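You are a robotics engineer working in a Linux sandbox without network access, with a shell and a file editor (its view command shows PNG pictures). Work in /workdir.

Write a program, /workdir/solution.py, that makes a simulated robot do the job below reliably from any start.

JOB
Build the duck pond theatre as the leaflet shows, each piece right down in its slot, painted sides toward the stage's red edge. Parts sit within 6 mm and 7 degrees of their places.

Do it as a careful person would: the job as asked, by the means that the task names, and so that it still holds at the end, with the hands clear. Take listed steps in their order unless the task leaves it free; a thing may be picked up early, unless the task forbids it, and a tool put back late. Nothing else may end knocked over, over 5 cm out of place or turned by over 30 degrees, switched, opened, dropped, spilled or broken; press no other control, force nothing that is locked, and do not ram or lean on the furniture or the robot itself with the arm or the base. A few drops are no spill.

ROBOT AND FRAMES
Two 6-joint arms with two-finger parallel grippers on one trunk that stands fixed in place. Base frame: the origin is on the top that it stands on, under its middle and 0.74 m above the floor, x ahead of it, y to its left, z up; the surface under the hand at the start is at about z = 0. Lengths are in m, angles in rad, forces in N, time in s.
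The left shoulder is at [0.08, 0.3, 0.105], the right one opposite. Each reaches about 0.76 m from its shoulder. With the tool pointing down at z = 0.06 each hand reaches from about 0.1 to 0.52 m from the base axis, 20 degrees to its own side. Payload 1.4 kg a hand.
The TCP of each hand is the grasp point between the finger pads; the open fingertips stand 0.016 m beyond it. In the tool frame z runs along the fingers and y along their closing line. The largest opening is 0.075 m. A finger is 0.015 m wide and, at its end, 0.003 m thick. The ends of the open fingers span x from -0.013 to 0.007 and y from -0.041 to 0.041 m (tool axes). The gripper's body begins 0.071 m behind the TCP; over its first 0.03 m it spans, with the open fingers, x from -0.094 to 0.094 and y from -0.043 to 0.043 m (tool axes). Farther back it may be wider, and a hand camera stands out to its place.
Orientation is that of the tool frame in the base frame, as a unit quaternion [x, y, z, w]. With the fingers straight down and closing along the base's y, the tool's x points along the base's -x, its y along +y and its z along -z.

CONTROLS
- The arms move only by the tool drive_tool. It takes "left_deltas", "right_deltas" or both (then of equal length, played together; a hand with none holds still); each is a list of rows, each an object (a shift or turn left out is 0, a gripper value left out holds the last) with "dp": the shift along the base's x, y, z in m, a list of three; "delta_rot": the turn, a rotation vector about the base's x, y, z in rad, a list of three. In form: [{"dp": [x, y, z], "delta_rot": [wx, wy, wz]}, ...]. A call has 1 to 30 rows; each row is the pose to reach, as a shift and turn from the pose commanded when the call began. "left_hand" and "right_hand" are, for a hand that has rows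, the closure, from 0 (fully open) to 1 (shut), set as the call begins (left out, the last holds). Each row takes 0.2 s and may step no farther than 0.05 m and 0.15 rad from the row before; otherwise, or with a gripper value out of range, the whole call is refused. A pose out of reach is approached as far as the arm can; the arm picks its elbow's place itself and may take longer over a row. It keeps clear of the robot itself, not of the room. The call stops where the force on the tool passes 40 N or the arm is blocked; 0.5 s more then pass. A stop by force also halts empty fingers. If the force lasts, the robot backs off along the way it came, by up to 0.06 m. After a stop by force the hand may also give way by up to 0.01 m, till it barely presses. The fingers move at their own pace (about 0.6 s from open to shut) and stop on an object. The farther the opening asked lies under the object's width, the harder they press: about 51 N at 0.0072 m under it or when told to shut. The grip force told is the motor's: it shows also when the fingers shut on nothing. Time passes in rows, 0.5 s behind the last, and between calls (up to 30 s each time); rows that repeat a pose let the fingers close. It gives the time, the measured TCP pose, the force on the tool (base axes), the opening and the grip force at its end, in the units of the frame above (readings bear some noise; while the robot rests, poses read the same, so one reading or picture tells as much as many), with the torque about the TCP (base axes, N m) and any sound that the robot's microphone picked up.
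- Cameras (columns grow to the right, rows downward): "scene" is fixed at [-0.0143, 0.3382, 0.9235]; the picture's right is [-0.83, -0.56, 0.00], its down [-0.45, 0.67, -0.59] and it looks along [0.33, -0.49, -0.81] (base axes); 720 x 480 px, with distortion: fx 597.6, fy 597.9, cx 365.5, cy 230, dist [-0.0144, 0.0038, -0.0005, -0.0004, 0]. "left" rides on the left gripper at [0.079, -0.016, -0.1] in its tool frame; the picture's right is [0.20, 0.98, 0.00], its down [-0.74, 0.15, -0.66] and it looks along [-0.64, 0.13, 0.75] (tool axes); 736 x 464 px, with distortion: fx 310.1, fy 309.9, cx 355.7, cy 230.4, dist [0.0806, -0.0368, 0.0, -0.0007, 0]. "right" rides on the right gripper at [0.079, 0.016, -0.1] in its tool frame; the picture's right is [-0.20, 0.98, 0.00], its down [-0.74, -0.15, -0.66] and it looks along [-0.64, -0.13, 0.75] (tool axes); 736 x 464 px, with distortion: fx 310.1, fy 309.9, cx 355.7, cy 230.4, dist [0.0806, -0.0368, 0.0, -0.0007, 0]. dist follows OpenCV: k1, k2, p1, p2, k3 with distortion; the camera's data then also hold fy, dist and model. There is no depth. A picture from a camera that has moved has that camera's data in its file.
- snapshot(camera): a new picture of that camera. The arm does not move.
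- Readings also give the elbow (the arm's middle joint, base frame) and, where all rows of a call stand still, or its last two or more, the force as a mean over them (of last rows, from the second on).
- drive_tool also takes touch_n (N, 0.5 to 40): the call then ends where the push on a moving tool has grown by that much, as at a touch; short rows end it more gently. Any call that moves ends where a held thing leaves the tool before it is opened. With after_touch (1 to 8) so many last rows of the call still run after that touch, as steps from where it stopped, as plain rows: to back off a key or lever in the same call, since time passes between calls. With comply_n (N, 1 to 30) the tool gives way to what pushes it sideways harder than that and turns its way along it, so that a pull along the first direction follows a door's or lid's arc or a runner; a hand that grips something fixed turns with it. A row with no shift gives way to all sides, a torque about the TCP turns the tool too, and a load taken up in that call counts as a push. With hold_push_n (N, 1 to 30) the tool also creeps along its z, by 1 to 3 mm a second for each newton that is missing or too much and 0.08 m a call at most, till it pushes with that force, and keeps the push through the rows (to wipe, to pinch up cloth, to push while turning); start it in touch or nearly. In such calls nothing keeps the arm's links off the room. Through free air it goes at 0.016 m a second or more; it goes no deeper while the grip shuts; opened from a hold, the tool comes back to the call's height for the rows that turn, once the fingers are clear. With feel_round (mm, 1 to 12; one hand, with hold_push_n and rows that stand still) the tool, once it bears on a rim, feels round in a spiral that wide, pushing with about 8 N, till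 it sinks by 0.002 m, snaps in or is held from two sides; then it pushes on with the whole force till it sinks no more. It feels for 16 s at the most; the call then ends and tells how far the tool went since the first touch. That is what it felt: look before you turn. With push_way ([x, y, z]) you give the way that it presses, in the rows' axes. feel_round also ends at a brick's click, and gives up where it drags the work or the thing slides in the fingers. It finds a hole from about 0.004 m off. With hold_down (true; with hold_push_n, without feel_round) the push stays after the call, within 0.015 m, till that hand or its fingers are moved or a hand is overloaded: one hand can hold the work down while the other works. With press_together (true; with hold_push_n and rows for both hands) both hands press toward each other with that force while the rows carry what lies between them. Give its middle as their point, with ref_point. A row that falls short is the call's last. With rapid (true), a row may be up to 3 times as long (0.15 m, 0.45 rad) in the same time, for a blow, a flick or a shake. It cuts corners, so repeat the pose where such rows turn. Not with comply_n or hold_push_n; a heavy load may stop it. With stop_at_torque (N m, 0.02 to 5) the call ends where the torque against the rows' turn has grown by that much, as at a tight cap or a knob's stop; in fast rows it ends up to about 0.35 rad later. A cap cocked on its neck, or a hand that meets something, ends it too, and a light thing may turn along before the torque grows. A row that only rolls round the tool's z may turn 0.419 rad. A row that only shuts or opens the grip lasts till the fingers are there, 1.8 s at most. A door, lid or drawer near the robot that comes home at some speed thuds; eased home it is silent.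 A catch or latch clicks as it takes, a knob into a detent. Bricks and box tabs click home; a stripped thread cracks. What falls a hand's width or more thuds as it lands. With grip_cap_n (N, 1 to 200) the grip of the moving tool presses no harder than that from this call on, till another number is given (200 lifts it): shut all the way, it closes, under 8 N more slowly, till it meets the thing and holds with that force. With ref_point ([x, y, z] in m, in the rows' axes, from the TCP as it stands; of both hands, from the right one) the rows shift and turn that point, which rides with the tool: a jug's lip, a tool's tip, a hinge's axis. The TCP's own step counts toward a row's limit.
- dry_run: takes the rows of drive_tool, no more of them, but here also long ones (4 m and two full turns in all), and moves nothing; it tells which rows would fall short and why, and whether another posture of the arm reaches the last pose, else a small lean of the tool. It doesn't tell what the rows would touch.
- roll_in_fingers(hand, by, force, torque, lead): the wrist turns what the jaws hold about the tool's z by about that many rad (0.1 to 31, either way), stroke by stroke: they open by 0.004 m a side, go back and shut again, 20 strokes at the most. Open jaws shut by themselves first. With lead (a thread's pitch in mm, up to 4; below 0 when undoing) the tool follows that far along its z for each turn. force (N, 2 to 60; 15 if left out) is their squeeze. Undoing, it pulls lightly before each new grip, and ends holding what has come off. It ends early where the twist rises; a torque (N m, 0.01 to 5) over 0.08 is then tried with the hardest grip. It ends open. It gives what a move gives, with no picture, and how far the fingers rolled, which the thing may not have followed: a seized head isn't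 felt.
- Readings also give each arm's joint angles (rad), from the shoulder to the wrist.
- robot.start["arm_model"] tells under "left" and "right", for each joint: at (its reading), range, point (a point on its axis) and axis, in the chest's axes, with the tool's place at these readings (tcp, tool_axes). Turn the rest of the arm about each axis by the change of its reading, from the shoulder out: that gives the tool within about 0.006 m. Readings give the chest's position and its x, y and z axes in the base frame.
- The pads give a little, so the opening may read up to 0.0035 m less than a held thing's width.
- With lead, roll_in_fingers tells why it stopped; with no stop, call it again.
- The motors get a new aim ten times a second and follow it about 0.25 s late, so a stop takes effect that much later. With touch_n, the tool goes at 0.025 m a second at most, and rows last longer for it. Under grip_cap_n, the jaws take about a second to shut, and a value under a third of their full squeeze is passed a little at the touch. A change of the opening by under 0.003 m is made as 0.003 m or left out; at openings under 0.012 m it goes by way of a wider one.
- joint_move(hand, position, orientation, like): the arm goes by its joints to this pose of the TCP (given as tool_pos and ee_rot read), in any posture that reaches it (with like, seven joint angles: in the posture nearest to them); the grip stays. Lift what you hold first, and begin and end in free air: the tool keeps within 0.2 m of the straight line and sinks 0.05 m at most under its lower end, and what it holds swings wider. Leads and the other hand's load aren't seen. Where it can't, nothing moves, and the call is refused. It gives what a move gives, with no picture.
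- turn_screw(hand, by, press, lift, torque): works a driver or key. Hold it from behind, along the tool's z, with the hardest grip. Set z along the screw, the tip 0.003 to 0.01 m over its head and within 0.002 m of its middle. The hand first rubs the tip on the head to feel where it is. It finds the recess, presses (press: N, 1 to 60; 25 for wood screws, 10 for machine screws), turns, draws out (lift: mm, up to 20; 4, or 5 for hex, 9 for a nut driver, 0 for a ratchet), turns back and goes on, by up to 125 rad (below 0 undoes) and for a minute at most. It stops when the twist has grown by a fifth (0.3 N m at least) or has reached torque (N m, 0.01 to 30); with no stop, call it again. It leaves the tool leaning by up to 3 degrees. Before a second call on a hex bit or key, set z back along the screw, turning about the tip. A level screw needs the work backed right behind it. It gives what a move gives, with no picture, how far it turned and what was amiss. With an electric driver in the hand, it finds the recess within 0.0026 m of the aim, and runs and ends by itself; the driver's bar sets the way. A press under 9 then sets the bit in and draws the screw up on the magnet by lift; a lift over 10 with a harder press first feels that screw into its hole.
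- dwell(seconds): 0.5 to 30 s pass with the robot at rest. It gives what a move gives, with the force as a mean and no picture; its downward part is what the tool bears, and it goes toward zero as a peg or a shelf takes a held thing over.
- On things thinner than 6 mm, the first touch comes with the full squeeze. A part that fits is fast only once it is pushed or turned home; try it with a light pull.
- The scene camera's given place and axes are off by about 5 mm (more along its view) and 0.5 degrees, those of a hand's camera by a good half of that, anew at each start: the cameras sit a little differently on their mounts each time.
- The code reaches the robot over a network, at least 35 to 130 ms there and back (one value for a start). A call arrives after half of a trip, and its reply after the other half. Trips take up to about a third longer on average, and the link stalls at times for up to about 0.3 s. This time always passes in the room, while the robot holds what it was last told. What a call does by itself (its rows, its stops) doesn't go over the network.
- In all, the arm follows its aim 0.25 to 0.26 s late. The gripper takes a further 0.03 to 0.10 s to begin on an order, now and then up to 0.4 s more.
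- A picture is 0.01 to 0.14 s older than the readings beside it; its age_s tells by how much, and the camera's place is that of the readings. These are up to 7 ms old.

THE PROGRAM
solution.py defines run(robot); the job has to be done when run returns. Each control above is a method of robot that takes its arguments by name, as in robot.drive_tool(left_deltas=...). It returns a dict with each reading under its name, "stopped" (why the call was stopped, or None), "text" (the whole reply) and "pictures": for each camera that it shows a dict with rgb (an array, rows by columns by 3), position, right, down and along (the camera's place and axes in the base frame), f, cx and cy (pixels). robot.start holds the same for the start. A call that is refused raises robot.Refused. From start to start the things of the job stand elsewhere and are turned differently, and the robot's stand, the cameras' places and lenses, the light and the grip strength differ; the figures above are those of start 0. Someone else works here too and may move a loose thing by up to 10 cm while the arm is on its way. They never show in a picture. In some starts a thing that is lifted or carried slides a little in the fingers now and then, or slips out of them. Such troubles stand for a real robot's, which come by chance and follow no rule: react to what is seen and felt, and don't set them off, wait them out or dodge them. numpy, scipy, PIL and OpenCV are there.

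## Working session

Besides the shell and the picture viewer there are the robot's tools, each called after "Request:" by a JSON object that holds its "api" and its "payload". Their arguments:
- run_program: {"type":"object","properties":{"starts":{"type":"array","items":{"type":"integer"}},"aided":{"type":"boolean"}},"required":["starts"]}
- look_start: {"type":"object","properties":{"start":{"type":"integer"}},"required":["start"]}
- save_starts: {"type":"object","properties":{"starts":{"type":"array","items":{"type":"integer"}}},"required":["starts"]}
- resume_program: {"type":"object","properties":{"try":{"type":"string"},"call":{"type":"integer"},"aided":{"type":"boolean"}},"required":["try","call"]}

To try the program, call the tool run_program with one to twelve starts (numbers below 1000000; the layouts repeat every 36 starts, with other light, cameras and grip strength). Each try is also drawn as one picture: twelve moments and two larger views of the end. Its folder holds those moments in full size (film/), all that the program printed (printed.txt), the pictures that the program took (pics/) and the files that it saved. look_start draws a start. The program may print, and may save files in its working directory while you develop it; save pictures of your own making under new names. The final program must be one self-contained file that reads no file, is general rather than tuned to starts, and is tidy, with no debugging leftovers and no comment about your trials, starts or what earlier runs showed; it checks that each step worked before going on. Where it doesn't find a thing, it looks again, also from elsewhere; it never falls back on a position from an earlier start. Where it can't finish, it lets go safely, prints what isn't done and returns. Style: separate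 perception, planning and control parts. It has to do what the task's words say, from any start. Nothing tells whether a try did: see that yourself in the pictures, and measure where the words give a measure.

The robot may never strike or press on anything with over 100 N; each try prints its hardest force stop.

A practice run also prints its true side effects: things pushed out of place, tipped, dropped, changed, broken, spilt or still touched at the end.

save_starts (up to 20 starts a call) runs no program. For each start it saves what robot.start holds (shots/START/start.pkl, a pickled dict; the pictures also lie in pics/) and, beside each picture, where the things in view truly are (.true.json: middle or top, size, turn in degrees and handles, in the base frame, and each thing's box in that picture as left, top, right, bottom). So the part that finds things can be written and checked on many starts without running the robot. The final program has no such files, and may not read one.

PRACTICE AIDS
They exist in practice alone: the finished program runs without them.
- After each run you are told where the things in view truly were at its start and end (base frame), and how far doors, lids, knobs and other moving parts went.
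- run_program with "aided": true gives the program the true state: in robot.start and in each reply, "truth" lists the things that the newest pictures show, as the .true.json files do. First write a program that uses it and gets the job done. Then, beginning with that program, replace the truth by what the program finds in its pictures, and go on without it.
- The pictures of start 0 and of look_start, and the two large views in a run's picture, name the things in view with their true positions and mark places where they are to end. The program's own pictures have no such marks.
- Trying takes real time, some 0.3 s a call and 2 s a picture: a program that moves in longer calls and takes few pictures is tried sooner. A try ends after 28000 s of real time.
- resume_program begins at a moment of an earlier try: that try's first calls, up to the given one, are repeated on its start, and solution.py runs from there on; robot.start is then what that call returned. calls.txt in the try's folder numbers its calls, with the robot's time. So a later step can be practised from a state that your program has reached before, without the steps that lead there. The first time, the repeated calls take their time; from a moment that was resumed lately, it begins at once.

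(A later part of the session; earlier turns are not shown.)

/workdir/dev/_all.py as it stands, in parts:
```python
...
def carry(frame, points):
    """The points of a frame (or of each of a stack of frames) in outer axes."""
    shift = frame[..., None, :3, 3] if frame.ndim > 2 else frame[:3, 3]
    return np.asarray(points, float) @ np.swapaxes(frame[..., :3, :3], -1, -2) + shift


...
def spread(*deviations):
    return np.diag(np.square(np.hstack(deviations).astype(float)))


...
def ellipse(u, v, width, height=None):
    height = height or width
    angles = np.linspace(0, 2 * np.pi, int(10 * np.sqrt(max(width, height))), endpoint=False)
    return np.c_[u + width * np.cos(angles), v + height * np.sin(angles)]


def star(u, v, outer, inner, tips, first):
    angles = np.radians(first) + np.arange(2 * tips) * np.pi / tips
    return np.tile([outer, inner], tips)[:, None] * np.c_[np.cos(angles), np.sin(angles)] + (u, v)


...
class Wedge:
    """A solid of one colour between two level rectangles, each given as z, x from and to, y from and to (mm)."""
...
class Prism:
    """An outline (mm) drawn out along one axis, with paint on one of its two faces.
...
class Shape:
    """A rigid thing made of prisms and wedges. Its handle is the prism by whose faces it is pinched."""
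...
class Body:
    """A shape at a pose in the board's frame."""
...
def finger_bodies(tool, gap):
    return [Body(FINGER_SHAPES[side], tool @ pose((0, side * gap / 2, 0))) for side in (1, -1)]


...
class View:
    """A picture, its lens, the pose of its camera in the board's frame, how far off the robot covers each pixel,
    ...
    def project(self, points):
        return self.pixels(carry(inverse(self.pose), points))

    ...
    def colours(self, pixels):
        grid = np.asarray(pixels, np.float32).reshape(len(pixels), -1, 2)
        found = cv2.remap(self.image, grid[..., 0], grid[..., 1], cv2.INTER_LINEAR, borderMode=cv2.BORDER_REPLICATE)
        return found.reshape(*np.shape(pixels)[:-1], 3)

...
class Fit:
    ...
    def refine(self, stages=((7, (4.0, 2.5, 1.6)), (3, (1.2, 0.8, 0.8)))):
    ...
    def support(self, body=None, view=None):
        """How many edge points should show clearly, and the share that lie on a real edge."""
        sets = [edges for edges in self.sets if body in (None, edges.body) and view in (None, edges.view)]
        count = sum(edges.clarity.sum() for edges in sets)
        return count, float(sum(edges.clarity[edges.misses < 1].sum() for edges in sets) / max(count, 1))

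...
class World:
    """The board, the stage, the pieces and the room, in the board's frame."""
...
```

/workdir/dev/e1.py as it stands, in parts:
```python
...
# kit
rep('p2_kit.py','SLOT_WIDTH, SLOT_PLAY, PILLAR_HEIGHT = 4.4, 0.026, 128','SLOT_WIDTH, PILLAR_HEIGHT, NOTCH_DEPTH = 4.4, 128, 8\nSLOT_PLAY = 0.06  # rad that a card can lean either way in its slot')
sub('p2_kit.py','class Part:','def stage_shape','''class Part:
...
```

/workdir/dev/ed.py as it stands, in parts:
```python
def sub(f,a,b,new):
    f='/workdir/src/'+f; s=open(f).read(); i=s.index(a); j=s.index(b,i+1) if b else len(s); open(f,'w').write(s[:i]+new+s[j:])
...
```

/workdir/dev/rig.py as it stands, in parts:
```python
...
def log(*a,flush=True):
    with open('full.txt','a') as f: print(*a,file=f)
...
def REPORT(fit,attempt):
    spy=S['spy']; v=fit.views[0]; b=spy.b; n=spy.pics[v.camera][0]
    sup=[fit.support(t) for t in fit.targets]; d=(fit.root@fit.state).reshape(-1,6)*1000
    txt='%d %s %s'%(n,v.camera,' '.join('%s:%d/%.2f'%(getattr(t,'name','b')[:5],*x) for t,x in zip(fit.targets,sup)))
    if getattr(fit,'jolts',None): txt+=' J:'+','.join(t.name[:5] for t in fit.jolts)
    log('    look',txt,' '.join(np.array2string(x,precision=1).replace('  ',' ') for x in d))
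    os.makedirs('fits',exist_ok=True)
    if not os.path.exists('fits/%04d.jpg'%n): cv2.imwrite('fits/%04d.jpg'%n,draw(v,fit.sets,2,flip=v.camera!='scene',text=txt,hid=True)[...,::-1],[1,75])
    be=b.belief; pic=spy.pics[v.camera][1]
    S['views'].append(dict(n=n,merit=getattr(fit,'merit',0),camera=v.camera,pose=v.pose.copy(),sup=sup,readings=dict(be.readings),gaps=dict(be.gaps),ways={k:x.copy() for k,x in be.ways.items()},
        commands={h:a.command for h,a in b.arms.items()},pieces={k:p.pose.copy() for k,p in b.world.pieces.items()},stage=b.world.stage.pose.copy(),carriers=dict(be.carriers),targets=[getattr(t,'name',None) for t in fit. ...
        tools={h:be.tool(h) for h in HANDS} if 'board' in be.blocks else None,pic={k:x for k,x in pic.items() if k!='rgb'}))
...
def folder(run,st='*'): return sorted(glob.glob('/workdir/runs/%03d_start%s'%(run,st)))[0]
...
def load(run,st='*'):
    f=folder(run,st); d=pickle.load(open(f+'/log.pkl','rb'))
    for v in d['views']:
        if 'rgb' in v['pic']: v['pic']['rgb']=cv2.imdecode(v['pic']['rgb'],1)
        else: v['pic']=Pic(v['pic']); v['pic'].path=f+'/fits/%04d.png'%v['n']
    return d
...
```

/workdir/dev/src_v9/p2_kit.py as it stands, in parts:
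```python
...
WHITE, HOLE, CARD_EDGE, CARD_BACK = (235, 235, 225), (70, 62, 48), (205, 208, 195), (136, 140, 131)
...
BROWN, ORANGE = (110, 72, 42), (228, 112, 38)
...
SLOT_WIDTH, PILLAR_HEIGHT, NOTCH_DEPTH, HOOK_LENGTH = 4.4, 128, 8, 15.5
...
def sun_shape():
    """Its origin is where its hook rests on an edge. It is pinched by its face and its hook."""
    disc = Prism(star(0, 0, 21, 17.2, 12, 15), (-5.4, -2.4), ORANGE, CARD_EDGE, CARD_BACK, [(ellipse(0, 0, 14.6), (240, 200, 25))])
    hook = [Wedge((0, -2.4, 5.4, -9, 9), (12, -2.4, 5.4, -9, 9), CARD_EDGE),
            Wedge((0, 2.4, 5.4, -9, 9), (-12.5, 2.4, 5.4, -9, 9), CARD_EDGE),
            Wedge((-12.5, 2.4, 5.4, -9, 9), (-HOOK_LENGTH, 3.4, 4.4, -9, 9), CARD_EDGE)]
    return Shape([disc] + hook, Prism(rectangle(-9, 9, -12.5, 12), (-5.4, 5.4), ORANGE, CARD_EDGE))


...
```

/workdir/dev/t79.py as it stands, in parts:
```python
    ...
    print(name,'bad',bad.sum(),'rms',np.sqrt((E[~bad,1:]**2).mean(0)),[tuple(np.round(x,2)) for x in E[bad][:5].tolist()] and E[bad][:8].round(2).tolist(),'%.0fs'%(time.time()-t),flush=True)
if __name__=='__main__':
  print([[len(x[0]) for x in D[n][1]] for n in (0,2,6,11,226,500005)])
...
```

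```bash
cd /workdir; python3 - <<'EOF'
import cv2,numpy as np
ims=[]
for d,n in (('029_start700010',82),('029_start700010',87),('029_start700010',90)):
    o=cv2.imread('runs/%s/fits/%04d.jpg'%(d,n)); r=cv2.resize(cv2.imread('runs/%s/fits/%04d.png'%(d,n)),None,fx=2,fy=2,interpolation=cv2.INTER_CUBIC)[::-1,::-1]
    hsv=cv2.cvtColor(np.ascontiguousarray(r),cv2.COLOR_BGR2HSV); m=((hsv[...,0]>5)&(hsv[...,0]<16)&(hsv[...,1]>150)&(hsv[...,2]>120)).astype(np.uint8)
    k,l,s,c=cv2.connectedComponentsWithStats(cv2.dilate(m,np.ones((9,9)))); 
    print(n,[(tuple(np.int32(c[i])),s[i,4]) for i in range(1,k) if s[i,4]>300])
    i=1+np.argmax(s[1:,4]); x,y=np.int32(c[i]); x=np.clip(x,130,r.shape[1]-130); y=np.clip(y,130,r.shape[0]-130)
    ims.append(np.vstack([cv2.resize(np.ascontiguousarray(a[y-130:y+130,x-130:x+130]),None,fx=2,fy=2) for a in (o,r)]))
cv2.imwrite('pics/a.png',np.hstack(ims))
EOF
```

```text
82 [((np.int32(1181), np.int32(323)), np.int32(314)), ((np.int32(1221), np.int32(324)), np.int32(359)), ((np.int32(1188), np.int32(359)), np.int32(319)), ((np.int32(1244), np.int32(388)), np.int32(380)), ((np.int32(1207), np.int32(401)), np.int32(325)), ((np.int32(46), np.int32(446)), np.int32(1058)), ((np.int32(1199), np.int32(534)), np.int32(1996)), ((np.int32(1301), np.int32(654)), np.int32(935))]
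87 [((np.int32(1073), np.int32(497)), np.int32(785)), ((np.int32(1254), np.int32(531)), np.int32(431)), ((np.int32(1013), np.int32(549)), np.int32(998))]
90 [((np.int32(972), np.int32(421)), np.int32(315)), ((np.int32(877), np.int32(490)), np.int32(616)), ((np.int32(944), np.int32(479)), np.int32(302)), ((np.int32(802), np.int32(763)), np.int32(461))]
```

View /workdir/pics/a.png

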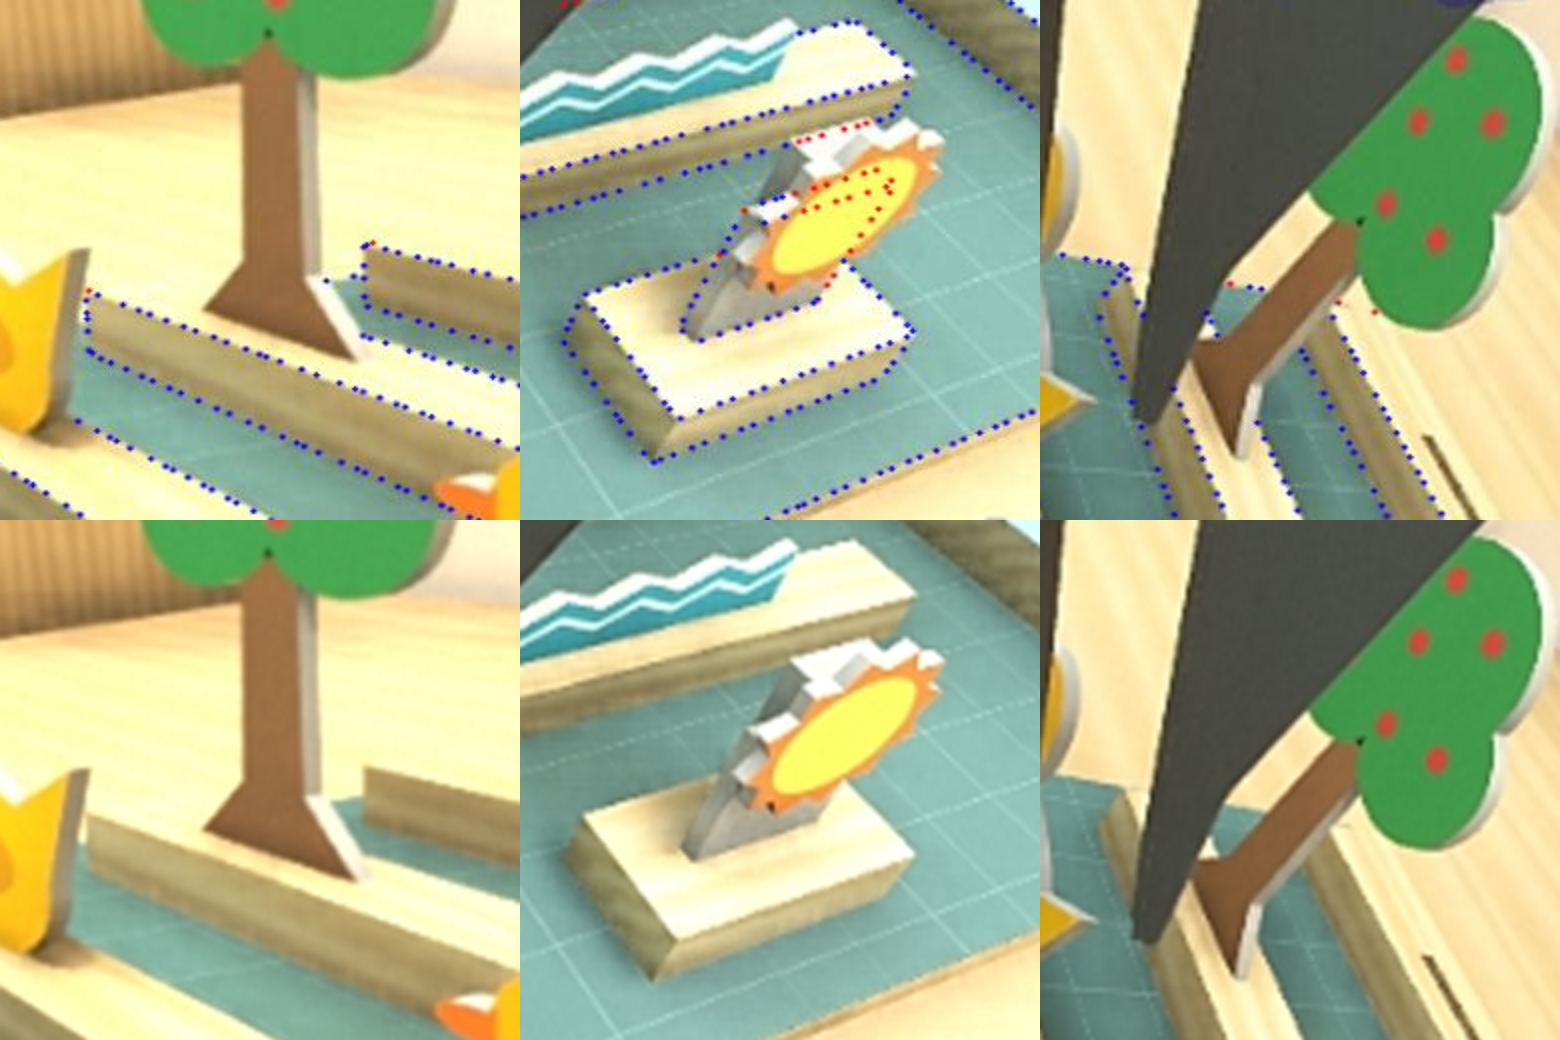

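```bash
cd /workdir; cat > dev/t82.py <<'EOF'
import sys; sys.path.insert(0,'/workdir/dev')
import rig; from rig import *
ims=[]
for run,st,n in ((29,700010,82),(29,700009,75),(29,699993,70),(29,699990,79)):
    d=load(run,st); v=[x for x in d['views'] if x['n']==n][0]; V=View(dict(v['pic'],rgb=v['pic']['rgb'])); V.pose=v['pose']
    x,y=(V.size-V.project(v['pieces']['sun'][:3,3][None])[0])*2; x,y=int(x),int(y); f=folder(run,st)
    o=cv2.imread(f+'/fits/%04d.jpg'%n); r=cv2.resize(cv2.imread(f+'/fits/%04d.png'%n),None,fx=2,fy=2,interpolation=cv2.INTER_CUBIC)[::-1,::-1]
    ims.append(np.vstack([cv2.resize(np.ascontiguousarray(a[y-105:y+105,x-105:x+105]),None,fx=2,fy=2) for a in (o,r)]))
cv2.imwrite('/workdir/pics/a.png',np.hstack(ims))
EOF
python3 dev/t82.py && echo ok
```

```text
ok
```

View /workdir/pics/a.png

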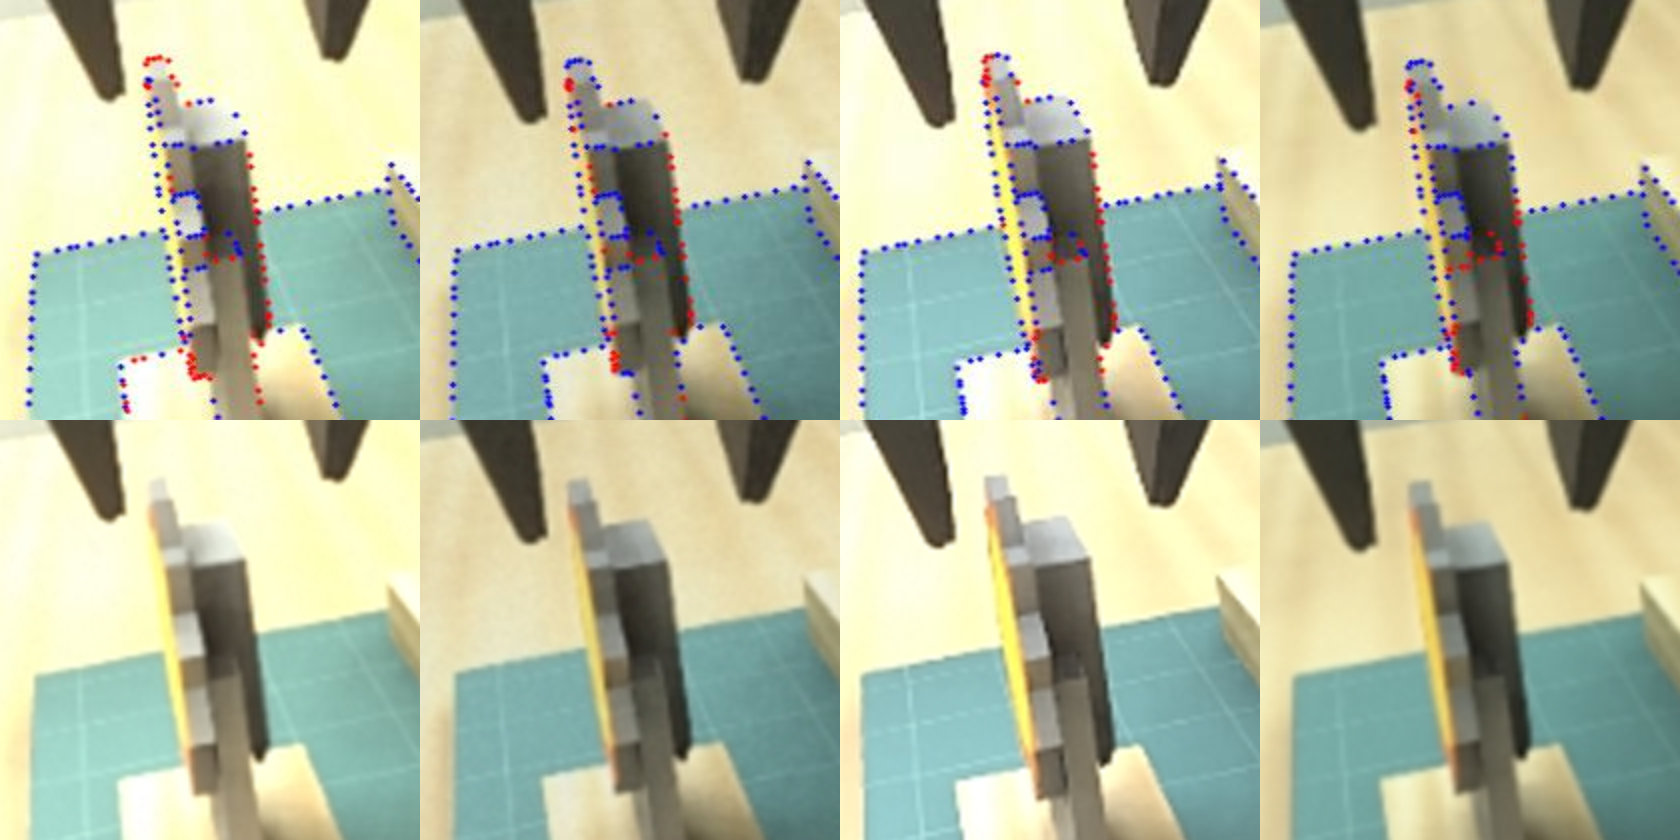

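```bash
cd /workdir; for d in runs/029_start*; do [ -f $d/full.txt ] && grep -A14 "grasp sun" $d/full.txt | grep shut | awk '{print $(NF-1),$NF}' ; done | tr '\n' ';'; echo; grep -h shut runs/029_start699990/full.txt | awk '{print $(NF-1),$NF}' | tr '\n' ';'; echo; cat > dev/t83.py <<'EOF'
import sys; sys.path.insert(0,'/workdir/dev')
import rig; from rig import *
def shape(front=-5.4,back=-2.4,inner=2.4,outer=5.4,half=9,top=12,knee=-12.5,tip=-15.5,R=21,r=17.2,ball=14.6,edge=CARD_EDGE,rear=CARD_BACK,hookc=CARD_EDGE):
    disc = Prism(star(0, 0, R, r, 12, 15), (front, back), ORANGE, edge, rear, [(ellipse(0, 0, ball), (240, 200, 25))])
    m=(inner+outer)/2
    hook = [Wedge((0, back, outer, -half, half), (top, back, outer, -half, half), hookc),
            Wedge((0, inner, outer, -half, half), (knee, inner, outer, -half, half), hookc),
            Wedge((knee, inner, outer, -half, half), (tip, m-.5, m+.5, -half, half), hookc)]
    return Shape([disc] + hook)
w=World(); cases=[]; rng=np.random.default_rng(0)
for f in sorted(glob.glob('/workdir/runs/029_start*/log.pkl')):
    st=f.split('start')[1].split('/')[0]; d=load(29,st); seen={}
    for v in d['views']:
        if 'sun' in v['targets'] and v['camera']!='scene' and v['sup'][v['targets'].index('sun')][0]>40: seen.setdefault(v['n'],v)
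    vs=list(seen.values()); rack=[v for v in vs if v['carriers']['sun'] is None][:2]; held=[v for v in vs if v['carriers']['sun'] in HANDS]; done=[v for v in vs if v['carriers']['sun']=='sky']
    own=[v for v in held if v['carriers']['sun']==v['camera']]; oth=[v for v in held if v['carriers']['sun']!=v['camera']]
    for k,group in enumerate((rack,own[:1],oth[:1],list(rng.choice(done,2)))):
        for v in group:
            V=View(dict(v['pic'],rgb=v['pic']['rgb'])); V.pose=v['pose']; V.fingers=sum([finger_bodies(v['tools'][h],v['gaps'][h]) for h in HANDS],[]); cases.append((k,v,V))
def score(**kw):
    sh=shape(**kw); out=collections.defaultdict(list)
    for k,v,V in cases:
        sun=Body(sh,v['pieces']['sun'].copy()); scene=[w.board,sun,Body(w.pieces['sky'].shape,v['pieces']['sky'])]
        fit=Fit([V],[sun],scene,[sun],spread([.0004]*3,[.015]*3)).refine(); out[k].append(fit.support()[1])
    print(kw,' '.join('%.3f'%np.mean(out[k]) for k in sorted(out)),'min rack %.2f'%min(out[0]),'sum %.3f'%sum(np.mean(x) for x in out.values()),flush=True)
if __name__=='__main__':
    score()
    for kw in eval(sys.argv[1]): score(**kw)
EOF
python3 dev/t83.py "[dict(outer=5.0),dict(outer=4.6),dict(outer=4.2),dict(front=-5.0),dict(front=-5.8),dict(front=-5.8,back=-2.8),dict(back=-2.0),dict(half=8),dict(half=10),dict(top=11),dict(top=13),dict(R=20.5),dict(R=21.5),dict(r=16.7),dict(r=17.7),dict(ball=14.2),dict(ball=15),dict(hookc=CARD_BACK),dict(hookc=(170,172,162)),dict(edge=(170,172,162),hookc=(150,152,142)),dict(inner=2.0),dict(tip=-14.5,knee=-11.5),dict(tip=-16.5,knee=-13.5)]"
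```

```text
0.0098 0.0108;0.0099 0.0108;0.0097 0.0108;0.0098 0.0108;0.0098 0.0108;0.0099 0.0108;0.0097 0.0108;0.0099 0.0108;0.0099 0.0108;
0.0034 0.004;0.0098 0.0108;0.003 0.004;0.0032 0.004;0.0036 0.004;0.0032 0.004;0.0033 0.004;0.0033 0.004;0.0034 0.004;0.0035 0.004;0.0031 0.004;0.0031 0.004;0.0032 0.004;0.0091 0.01;0.009 0.01;0.0121 0.013000000000000001;0.012 0.013000000000000001;
{} 0.649 0.415 0.861 0.821 min rack 0.45 sum 2.746
{'outer': 5.0} 0.648 0.403 0.859 0.820 min rack 0.45 sum 2.730
{'outer': 4.6} 0.613 0.366 0.859 0.815 min rack 0.44 sum 2.654
{'outer': 4.2} 0.644 0.373 0.861 0.810 min rack 0.43 sum 2.688
{'front': -5.0} 0.641 0.388 0.858 0.828 min rack 0.51 sum 2.714
{'front': -5.8} 0.648 0.430 0.858 0.830 min rack 0.47 sum 2.766
{'front': -5.8, 'back': -2.8} 0.639 0.436 0.867 0.824 min rack 0.48 sum 2.766
{'back': -2.0} 0.660 0.427 0.865 0.836 min rack 0.49 sum 2.787
{'half': 8} 0.650 0.412 0.859 0.819 min rack 0.48 sum 2.740
{'half': 10} 0.640 0.406 0.858 0.823 min rack 0.45 sum 2.728
{'top': 11} 0.626 0.419 0.860 0.811 min rack 0.45 sum 2.716
{'top': 13} 0.628 0.406 0.861 0.822 min rack 0.42 sum 2.716
{'R': 20.5} 0.598 0.367 0.824 0.830 min rack 0.44 sum 2.619
{'R': 21.5} 0.635 0.388 0.817 0.793 min rack 0.46 sum 2.634
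{'r': 16.7} 0.643 0.388 0.835 0.824 min rack 0.48 sum 2.690
{'r': 17.7} 0.669 0.440 0.770 0.813 min rack 0.47 sum 2.691
{'ball': 14.2} 0.655 0.407 0.777 0.790 min rack 0.45 sum 2.630
{'ball': 15} 0.647 0.415 0.861 0.825 min rack 0.45 sum 2.747
{'hookc': (136, 140, 131)} 0.805 0.558 0.861 0.820 min rack 0.68 sum 3.043
{'hookc': (170, 172, 162)} 0.715 0.469 0.861 0.821 min rack 0.48 sum 2.865
{'edge': (170, 172, 162), 'hookc': (150, 152, 142)} 0.783 0.593 0.864 0.822 min rack 0.66 sum 3.063
{'inner': 2.0} 0.650 0.423 0.861 0.821 min rack 0.45 sum 2.755
{'tip': -14.5, 'knee': -11.5} 0.655 0.434 0.861 0.822 min rack 0.46 sum 2.772
{'tip': -16.5, 'knee': -13.5} 0.644 0.396 0.853 0.822 min rack 0.45 sum 2.715
```

```bash
cd /workdir; python3 dev/t83.py "[dict(hookc=(120,122,115)),dict(hookc=(105,107,100)),dict(hookc=(120,122,115),edge=(180,182,172)),dict(hookc=(120,122,115),edge=(160,162,152)),dict(hookc=CARD_BACK,edge=(180,182,172)),dict(hookc=CARD_BACK,edge=(165,168,158)),dict(hookc=CARD_BACK,edge=(165,168,158),back=-2.0),dict(hookc=CARD_BACK,edge=(165,168,158),outer=5.1),dict(hookc=CARD_BACK,edge=(165,168,158),rear=(110,112,105))]"
```

```text
{} 0.649 0.415 0.861 0.821 min rack 0.45 sum 2.746
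{'hookc': (120, 122, 115)} 0.817 0.592 0.861 0.816 min rack 0.69 sum 3.086
{'hookc': (105, 107, 100)} 0.820 0.601 0.861 0.814 min rack 0.69 sum 3.096
{'hookc': (120, 122, 115), 'edge': (180, 182, 172)} 0.830 0.626 0.866 0.820 min rack 0.71 sum 3.143
{'hookc': (120, 122, 115), 'edge': (160, 162, 152)} 0.843 0.667 0.867 0.823 min rack 0.67 sum 3.201
{'hookc': (136, 140, 131), 'edge': (180, 182, 172)} 0.816 0.590 0.866 0.825 min rack 0.66 sum 3.098
{'hookc': (136, 140, 131), 'edge': (165, 168, 158)} 0.824 0.631 0.864 0.822 min rack 0.66 sum 3.142
{'hookc': (136, 140, 131), 'edge': (165, 168, 158), 'back': -2.0} 0.832 0.610 0.866 0.833 min rack 0.68 sum 3.142
{'hookc': (136, 140, 131), 'edge': (165, 168, 158), 'outer': 5.1} 0.827 0.632 0.866 0.817 min rack 0.65 sum 3.143
{'hookc': (136, 140, 131), 'edge': (165, 168, 158), 'rear': (110, 112, 105)} 0.824 0.631 0.864 0.822 min rack 0.66 sum 3.142
```

```bash
cd /workdir; cat > /tmp/e3.py <<'EOF'
import sys; sys.path.insert(0,'/workdir/dev')
from ed import *
sub('p2_kit.py','    disc = Prism(star(0, 0, 21','    return Shape([disc] + hook','''    rim, shaded = (165, 168, 158), (120, 122, 115)
    disc = Prism(star(0, 0, 21, 17.2, 12, 15), (-5.4, -2.4), ORANGE, rim, CARD_BACK, [(ellipse(0, 0, 14.6), (240, 200, 25))])
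    hook = [Wedge((0, -2.4, 5.4, -9, 9), (12, -2.4, 5.4, -9, 9), shaded),
            Wedge((0, 2.4, 5.4, -9, 9), (-12.5, 2.4, 5.4, -9, 9), shaded),
            Wedge((-12.5, 2.4, 5.4, -9, 9), (-HOOK_LENGTH, 3.4, 4.4, -9, 9), shaded)]
''')
EOF
python3 /tmp/e3.py; cat > dev/t84.py <<'EOF'
import sys; sys.path.insert(0,'/workdir/dev')
import rig; from rig import *
w=World(); cases=[]; rng=np.random.default_rng(0)
names=sys.argv[1].split(',')
for f in sorted(glob.glob('/workdir/runs/029_start*/log.pkl')):
    st=f.split('start')[1].split('/')[0]; d=load(29,st)
    for name in names:
        seen={}
        for v in d['views']:
            if name in v['targets'] and v['camera']!='scene' and v['sup'][v['targets'].index(name)][0]>20: seen.setdefault(v['n'],v)
        vs=list(seen.values()); rack=[v for v in vs if v['carriers'][name] is None][-2:]; held=[v for v in vs if v['carriers'][name] in HANDS]; done=[v for v in vs if v['carriers'][name]=='stage']
        own=[v for v in held if v['carriers'][name]==v['camera']]; oth=[v for v in held if v['carriers'][name]!=v['camera']]
        for k,group in enumerate((rack[:1],own[1:2],oth[:1],done[-1:])):
            cases+=[(name,k,v) for v in group]
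res=collections.defaultdict(list); shades=(1,.9,.8,.7)
for name,k,v in cases:
    V=View(dict(v['pic'],rgb=v['pic']['rgb'])); V.pose=v['pose']; V.fingers=sum([finger_bodies(v['tools'][h],v['gaps'][h]) for h in HANDS],[])
    sh=w.pieces[name].shape
    for s in shades:
        for so in sh.solids:
            if isinstance(so,Wedge): so.colour=np.array(CARD_EDGE)*s
            else: so.colours[0]=np.array(CARD_EDGE)*s
        p=Body(sh,v['pieces'][name].copy()); scene=[w.board,p,Body(w.stage.shape,v['stage'])]+[Body(w.pieces[n].shape,P) for n,P in v['pieces'].items() if n!=name]
        fit=Fit([V],[p],scene,[p],spread([.0003]*3,[.004]*3)).refine(); res[name,k,s].append(fit.support()[1])
for name in names:
    print('%-15s'%name,' | '.join(' '.join('%.2f'%np.mean(res[name,k,s]) for s in shades)+' (%.2f %.2f)'%(min(res[name,k,1],default=0),min(res[name,k,.8],default=0)) for k in range(4)))
EOF
python3 -c "import sys; sys.path.insert(0,'dev'); import lib"; python3 dev/t84.py "sky,hill,apple tree,long wave,mother duck,arch" > /tmp/a.txt 2>&1 & python3 dev/t84.py "cherry tree,first duckling,left reed,short wave,left pillar,right pillar" >/tmp/b.txt 2>&1; wait; echo "rack | own | other | done"; cat /tmp/a.txt /tmp/b.txt
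```

```text
rack | own | other | done
sky             0.91 0.90 0.90 0.91 (0.72 0.73) | 0.84 0.84 0.85 0.85 (0.75 0.76) | 0.87 0.86 0.85 0.84 (0.81 0.79) | 0.84 0.84 0.84 0.82 (0.77 0.77)
hill            0.86 0.81 0.76 0.74 (0.44 0.46) | 0.86 0.86 0.84 0.80 (0.64 0.65) | 0.92 0.91 0.89 0.86 (0.83 0.79) | 0.92 0.92 0.90 0.84 (0.76 0.76)
apple tree      0.89 0.87 0.83 0.80 (0.84 0.77) | 0.92 0.92 0.91 0.90 (0.85 0.81) | 0.92 0.92 0.92 0.92 (0.85 0.86) | 0.93 0.93 0.95 0.95 (0.88 0.88)
long wave       0.92 0.80 0.72 0.68 (0.64 0.62) | 0.96 0.96 0.96 0.95 (0.89 0.89) | 0.93 0.93 0.93 0.92 (0.88 0.87) | 0.93 0.93 0.92 0.91 (0.90 0.89)
mother duck     0.88 0.84 0.81 0.78 (0.79 0.78) | 0.87 0.87 0.84 0.83 (0.77 0.70) | 0.90 0.89 0.89 0.89 (0.78 0.78) | 0.93 0.92 0.90 0.88 (0.88 0.86)
arch            0.95 0.91 0.89 0.88 (0.70 0.36) | 0.86 0.86 0.87 0.86 (0.76 0.76) | 0.87 0.87 0.86 0.85 (0.71 0.70) | 0.82 0.82 0.84 0.81 (0.61 0.56)
cherry tree     0.90 0.87 0.84 0.82 (0.86 0.79) | 0.91 0.91 0.90 0.89 (0.83 0.81) | 0.92 0.91 0.91 0.91 (0.87 0.87) | 0.96 0.96 0.95 0.94 (0.92 0.84)
first duckling  0.82 0.79 0.77 0.74 (0.72 0.71) | 0.85 0.86 0.86 0.86 (0.76 0.78) | 0.91 0.91 0.91 0.90 (0.84 0.84) | 0.88 0.83 0.81 0.78 (0.77 0.68)
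left reed       0.82 0.81 0.78 0.77 (0.71 0.70) | 0.85 0.85 0.85 0.85 (0.78 0.76) | 0.90 0.90 0.89 0.88 (0.74 0.73) | 0.83 0.85 0.86 0.86 (0.59 0.56)
short wave      0.94 0.87 0.76 0.68 (0.89 0.63) | 0.94 0.93 0.92 0.92 (0.89 0.81) | 0.89 0.88 0.88 0.86 (0.83 0.73) | 0.76 0.75 0.74 0.73 (0.61 0.61)
left pillar     0.96 0.96 0.96 0.94 (0.94 0.95) | 0.85 0.86 0.86 0.86 (0.79 0.80) | 0.96 0.96 0.96 0.95 (0.91 0.91) | 0.74 0.76 0.76 0.74 (0.47 0.51)
right pillar    0.60 0.60 0.61 0.61 (0.28 0.30) | 0.62 0.61 0.61 0.58 (0.50 0.46) | 0.90 0.89 0.88 0.84 (0.86 0.81) | 0.88 0.92 0.93 0.89 (0.79 0.89)
```

```bash
cd /workdir; for d in runs/029_start*; do [ -f $d/full.txt ] && awk '/grasp right pillar/{f=1; print $0} /grip /{f=0} f&&/look/{print}' $d/full.txt | cut -c1-75; done | head -60
```

```text
  [521] grasp right pillar right [ 0.   0.3 -0.9] [ 0.  -6.  21.3] 0.01
    look 524 right b:516/0.97 stage:0/0.00 right:98/0.68 [-0. -0.1 -0. -2.7
    look 526 right b:617/0.90 stage:0/0.00 right:115/0.87 [ 0.1 -0.1 -0.4 0
    look 530 right b:625/0.90 stage:0/0.00 right:89/0.84 [ 0.2 -0.3 -0.2 -0
    look 530 right b:625/0.90 stage:0/0.00 right:89/0.84 J:right [ 0.2 -0.3
    look 530 right b:625/0.90 stage:0/0.00 right:89/0.84 J:right [ 0.2 -0.3
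  [470] grasp right pillar right [ 0.   0.5 -0.9] [ 0.   0.  21.3] 0.01
    look 474 right b:541/0.94 stage:0/0.00 right:88/0.52 [-0.3 0.1 -0.8 -2.
    look 474 right b:541/0.94 stage:0/0.00 right:86/0.53 J:right [-0.3 0.1 
    look 474 right b:541/0.94 stage:0/0.00 right:86/0.53 J:right [-0.3 0.1 
    look 476 right b:613/0.86 stage:0/0.00 right:108/0.71 [-0.3 -0.2 0.1 1.
    look 480 right b:621/0.86 stage:0/0.00 right:85/0.71 [ 0.4 0.2 -0.4 -0.
    look 480 right b:621/0.86 stage:0/0.00 right:85/0.71 J:right [ 0.4 0.2 
    look 480 right b:620/0.86 stage:0/0.00 right:84/0.72 J:right [ 0.4 0.2 
  [508] grasp right pillar right [ 0.   0.3 -0.9] [ 0.  -6.  21.3] 0.01
    look 511 right b:530/0.94 stage:0/0.00 right:94/0.56 [ 0.3 0. -0.2 -0.9
    look 511 right b:528/0.94 stage:0/0.00 right:97/0.46 J:right [ 0.3 0. -
    look 511 right b:522/0.99 stage:0/0.00 right:45/0.71 J:right [ 0.3 0. -
    look 513 right b:637/0.91 stage:0/0.00 right:119/0.75 [-0. -0.4 -0.4 0.
    look 517 right b:637/0.93 stage:0/0.00 right:92/0.79 [ 0.2 -0.2 -0.3 0.
    look 517 right b:637/0.93 stage:0/0.00 right:92/0.79 J:right [ 0.2 -0.2
    look 517 right b:637/0.93 stage:0/0.00 right:92/0.78 J:right [ 0.2 -0.2
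  [502] grasp right pillar right [ 0.   0.3 -0.9] [ 0.  -6.  21.3] 0.01
    look 505 right b:545/0.97 stage:0/0.00 right:99/0.70 [-0.2 -0. -0.3 -1.
    look 507 right b:654/0.91 stage:0/0.00 right:119/0.75 [-0.1 -0.4 -0.5 1
    look 511 right b:679/0.88 stage:0/0.00 right:94/0.67 [ 0.2 0.1 -0.3 0.4
    look 511 right b:683/0.88 stage:0/0.00 right:98/0.27 J:right [ 0.2 0.1 
    look 511 right b:683/0.88 stage:0/0.00 right:98/0.27 J:right [ 0.2 0.1 
  [511] grasp right pillar right [ 0.   0.3 -0.9] [ 0.  -6.  21.3] 0.01
    look 514 right b:523/0.86 stage:0/0.00 right:89/0.27 [ 0.4 -0.1 -0.7 -3
    look 514 right b:517/0.88 stage:0/0.00 right:39/0.55 J:right [ 0.4 -0.1
    look 514 right b:496/0.86 stage:0/0.00 right:86/0.15 J:right [ 0.4 -0.1
    look 518 right b:629/0.91 stage:0/0.00 right:122/0.11 [ 0.2 -0.2 -0.3 0
    look 518 right b:635/0.91 stage:0/0.00 right:119/0.44 J:right [ 0.2 -0.
    look 518 right b:633/0.90 stage:0/0.00 right:142/0.37 J:right [ 0.2 -0.
    look 518 right b:631/0.90 stage:0/0.00 [ 0.2 -0.2 -0.3 0.6 2.7 -1.9] [ 
    look 522 right b:627/0.92 stage:0/0.00 right:104/0.75 [ 0.2 -0.1 -0.1 0
    look 522 right b:627/0.92 stage:0/0.00 right:103/0.75 J:right [ 0.2 -0.
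    look 522 right b:627/0.92 stage:0/0.00 right:103/0.76 J:right [ 0.2 -0.
  [505] grasp right pillar right [ 0.   0.3 -0.9] [ 0.  -6.  21.3] 0.01
    look 508 right b:520/0.96 stage:0/0.00 right:86/0.69 [ 0.3 -0.2 -0.5 -2
    look 510 right b:616/0.92 stage:0/0.00 right:121/0.88 [ 0.2 -0.3 -0.4 -
    look 514 right b:641/0.93 stage:0/0.00 right:88/0.82 [ 0.5 0.2 -0.3 0.9
    look 514 right b:641/0.93 stage:0/0.00 right:88/0.83 J:right [ 0.5 0.2 
    look 514 right b:641/0.93 stage:0/0.00 right:88/0.83 J:right [ 0.5 0.2 
  [520] grasp right pillar right [ 0.   0.3 -0.9] [ 0.  -6.  21.3] 0.01
    look 523 right b:516/0.98 stage:0/0.00 right:110/0.76 [ 0.4 0.4 0.5 0.2
    look 525 right b:619/0.93 stage:0/0.00 right:111/0.85 [ 0.2 -0.2 -0.7 -
    look 529 right b:630/0.92 stage:0/0.00 right:90/0.83 [ 0.1 -0. -0.2 -0.
    look 529 right b:630/0.92 stage:0/0.00 right:90/0.83 J:right [ 0.1 -0. 
    look 529 right b:630/0.92 stage:0/0.00 right:90/0.83 J:right [ 0.1 -0. 
  [545] grasp right pillar right [ 0.   0.3 -0.9] [ 0.  -6.  21.3] 0.01
    look 549 right b:516/0.94 stage:0/0.00 right:78/0.56 [-0.3 0.1 -0.2 -0.
    look 549 right b:516/0.94 stage:0/0.00 right:79/0.55 J:right [-0.3 0.1 
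    look 549 right b:511/0.90 stage:0/0.00 right:134/0.21 J:right [-0.3 0.1
    look 551 right b:623/0.86 stage:0/0.00 right:122/0.80 [-0.1 -0.1 0.2 1.
    look 554 right b:631/0.86 stage:0/0.00 right:83/0.78 [ 0.5 0.  0.  0.  
    look 554 right b:631/0.86 stage:0/0.00 right:83/0.78 J:right [ 0.5 0.  
    look 554 right b:631/0.86 stage:0/0.00 right:83/0.78 J:right [ 0.5 0.  
  [527] grasp right pillar right [ 0.   0.2 -1. ] [  0.  -18.   21.3] 0.01
```

```bash
cd /workdir; grep "look 51[48] " runs/029_start700000/full.txt | head -1 | cut -c1-60;  cat > dev/t85.py <<'EOF'
import sys; sys.path.insert(0,'/workdir/dev')
import rig; from rig import *
ims=[]; name=sys.argv[1]; h=int(sys.argv[2])
for a in sys.argv[3:]:
    run,st,n=map(int,a.split('.'))
    d=load(run,st); v=[x for x in d['views'] if x['n']==n][0]; V=View(dict(v['pic'],rgb=v['pic']['rgb'])); V.pose=v['pose']
    sh=World().pieces[name].shape
    x,y=(V.size-V.project(carry(v['pieces'][name],(sh.low+sh.high)/2)[None])[0])*2; x,y=int(np.clip(x,h,2*V.size[0]-h)),int(np.clip(y,h,2*V.size[1]-h)); f=folder(run,st)
    o=cv2.imread(f+'/fits/%04d.jpg'%n); r=cv2.resize(cv2.imread(f+'/fits/%04d.png'%n),None,fx=2,fy=2,interpolation=cv2.INTER_CUBIC)[::-1,::-1]
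    ims.append(np.vstack([cv2.resize(np.ascontiguousarray(a[y-h:y+h,x-h:x+h]),(500,500)) for a in (o,r)]))
cv2.imwrite('/workdir/pics/a.png',np.hstack(ims))
EOF
grep -l "look 514 right b:523" runs/029*/full.txt; python3 dev/t85.py "right pillar" 220 29.700000.514 29.700000.518 29.699993.474 2>&1 | tail -1; python3 dev/t85.py "right pillar" 220 29.700000.514 29.700000.518 29.699993.474 && echo ok
```

```text
    look 514 right b:523/0.86 stage:0/0.00 right:89/0.27 [ 0
runs/029_start700000/full.txt
ok
```

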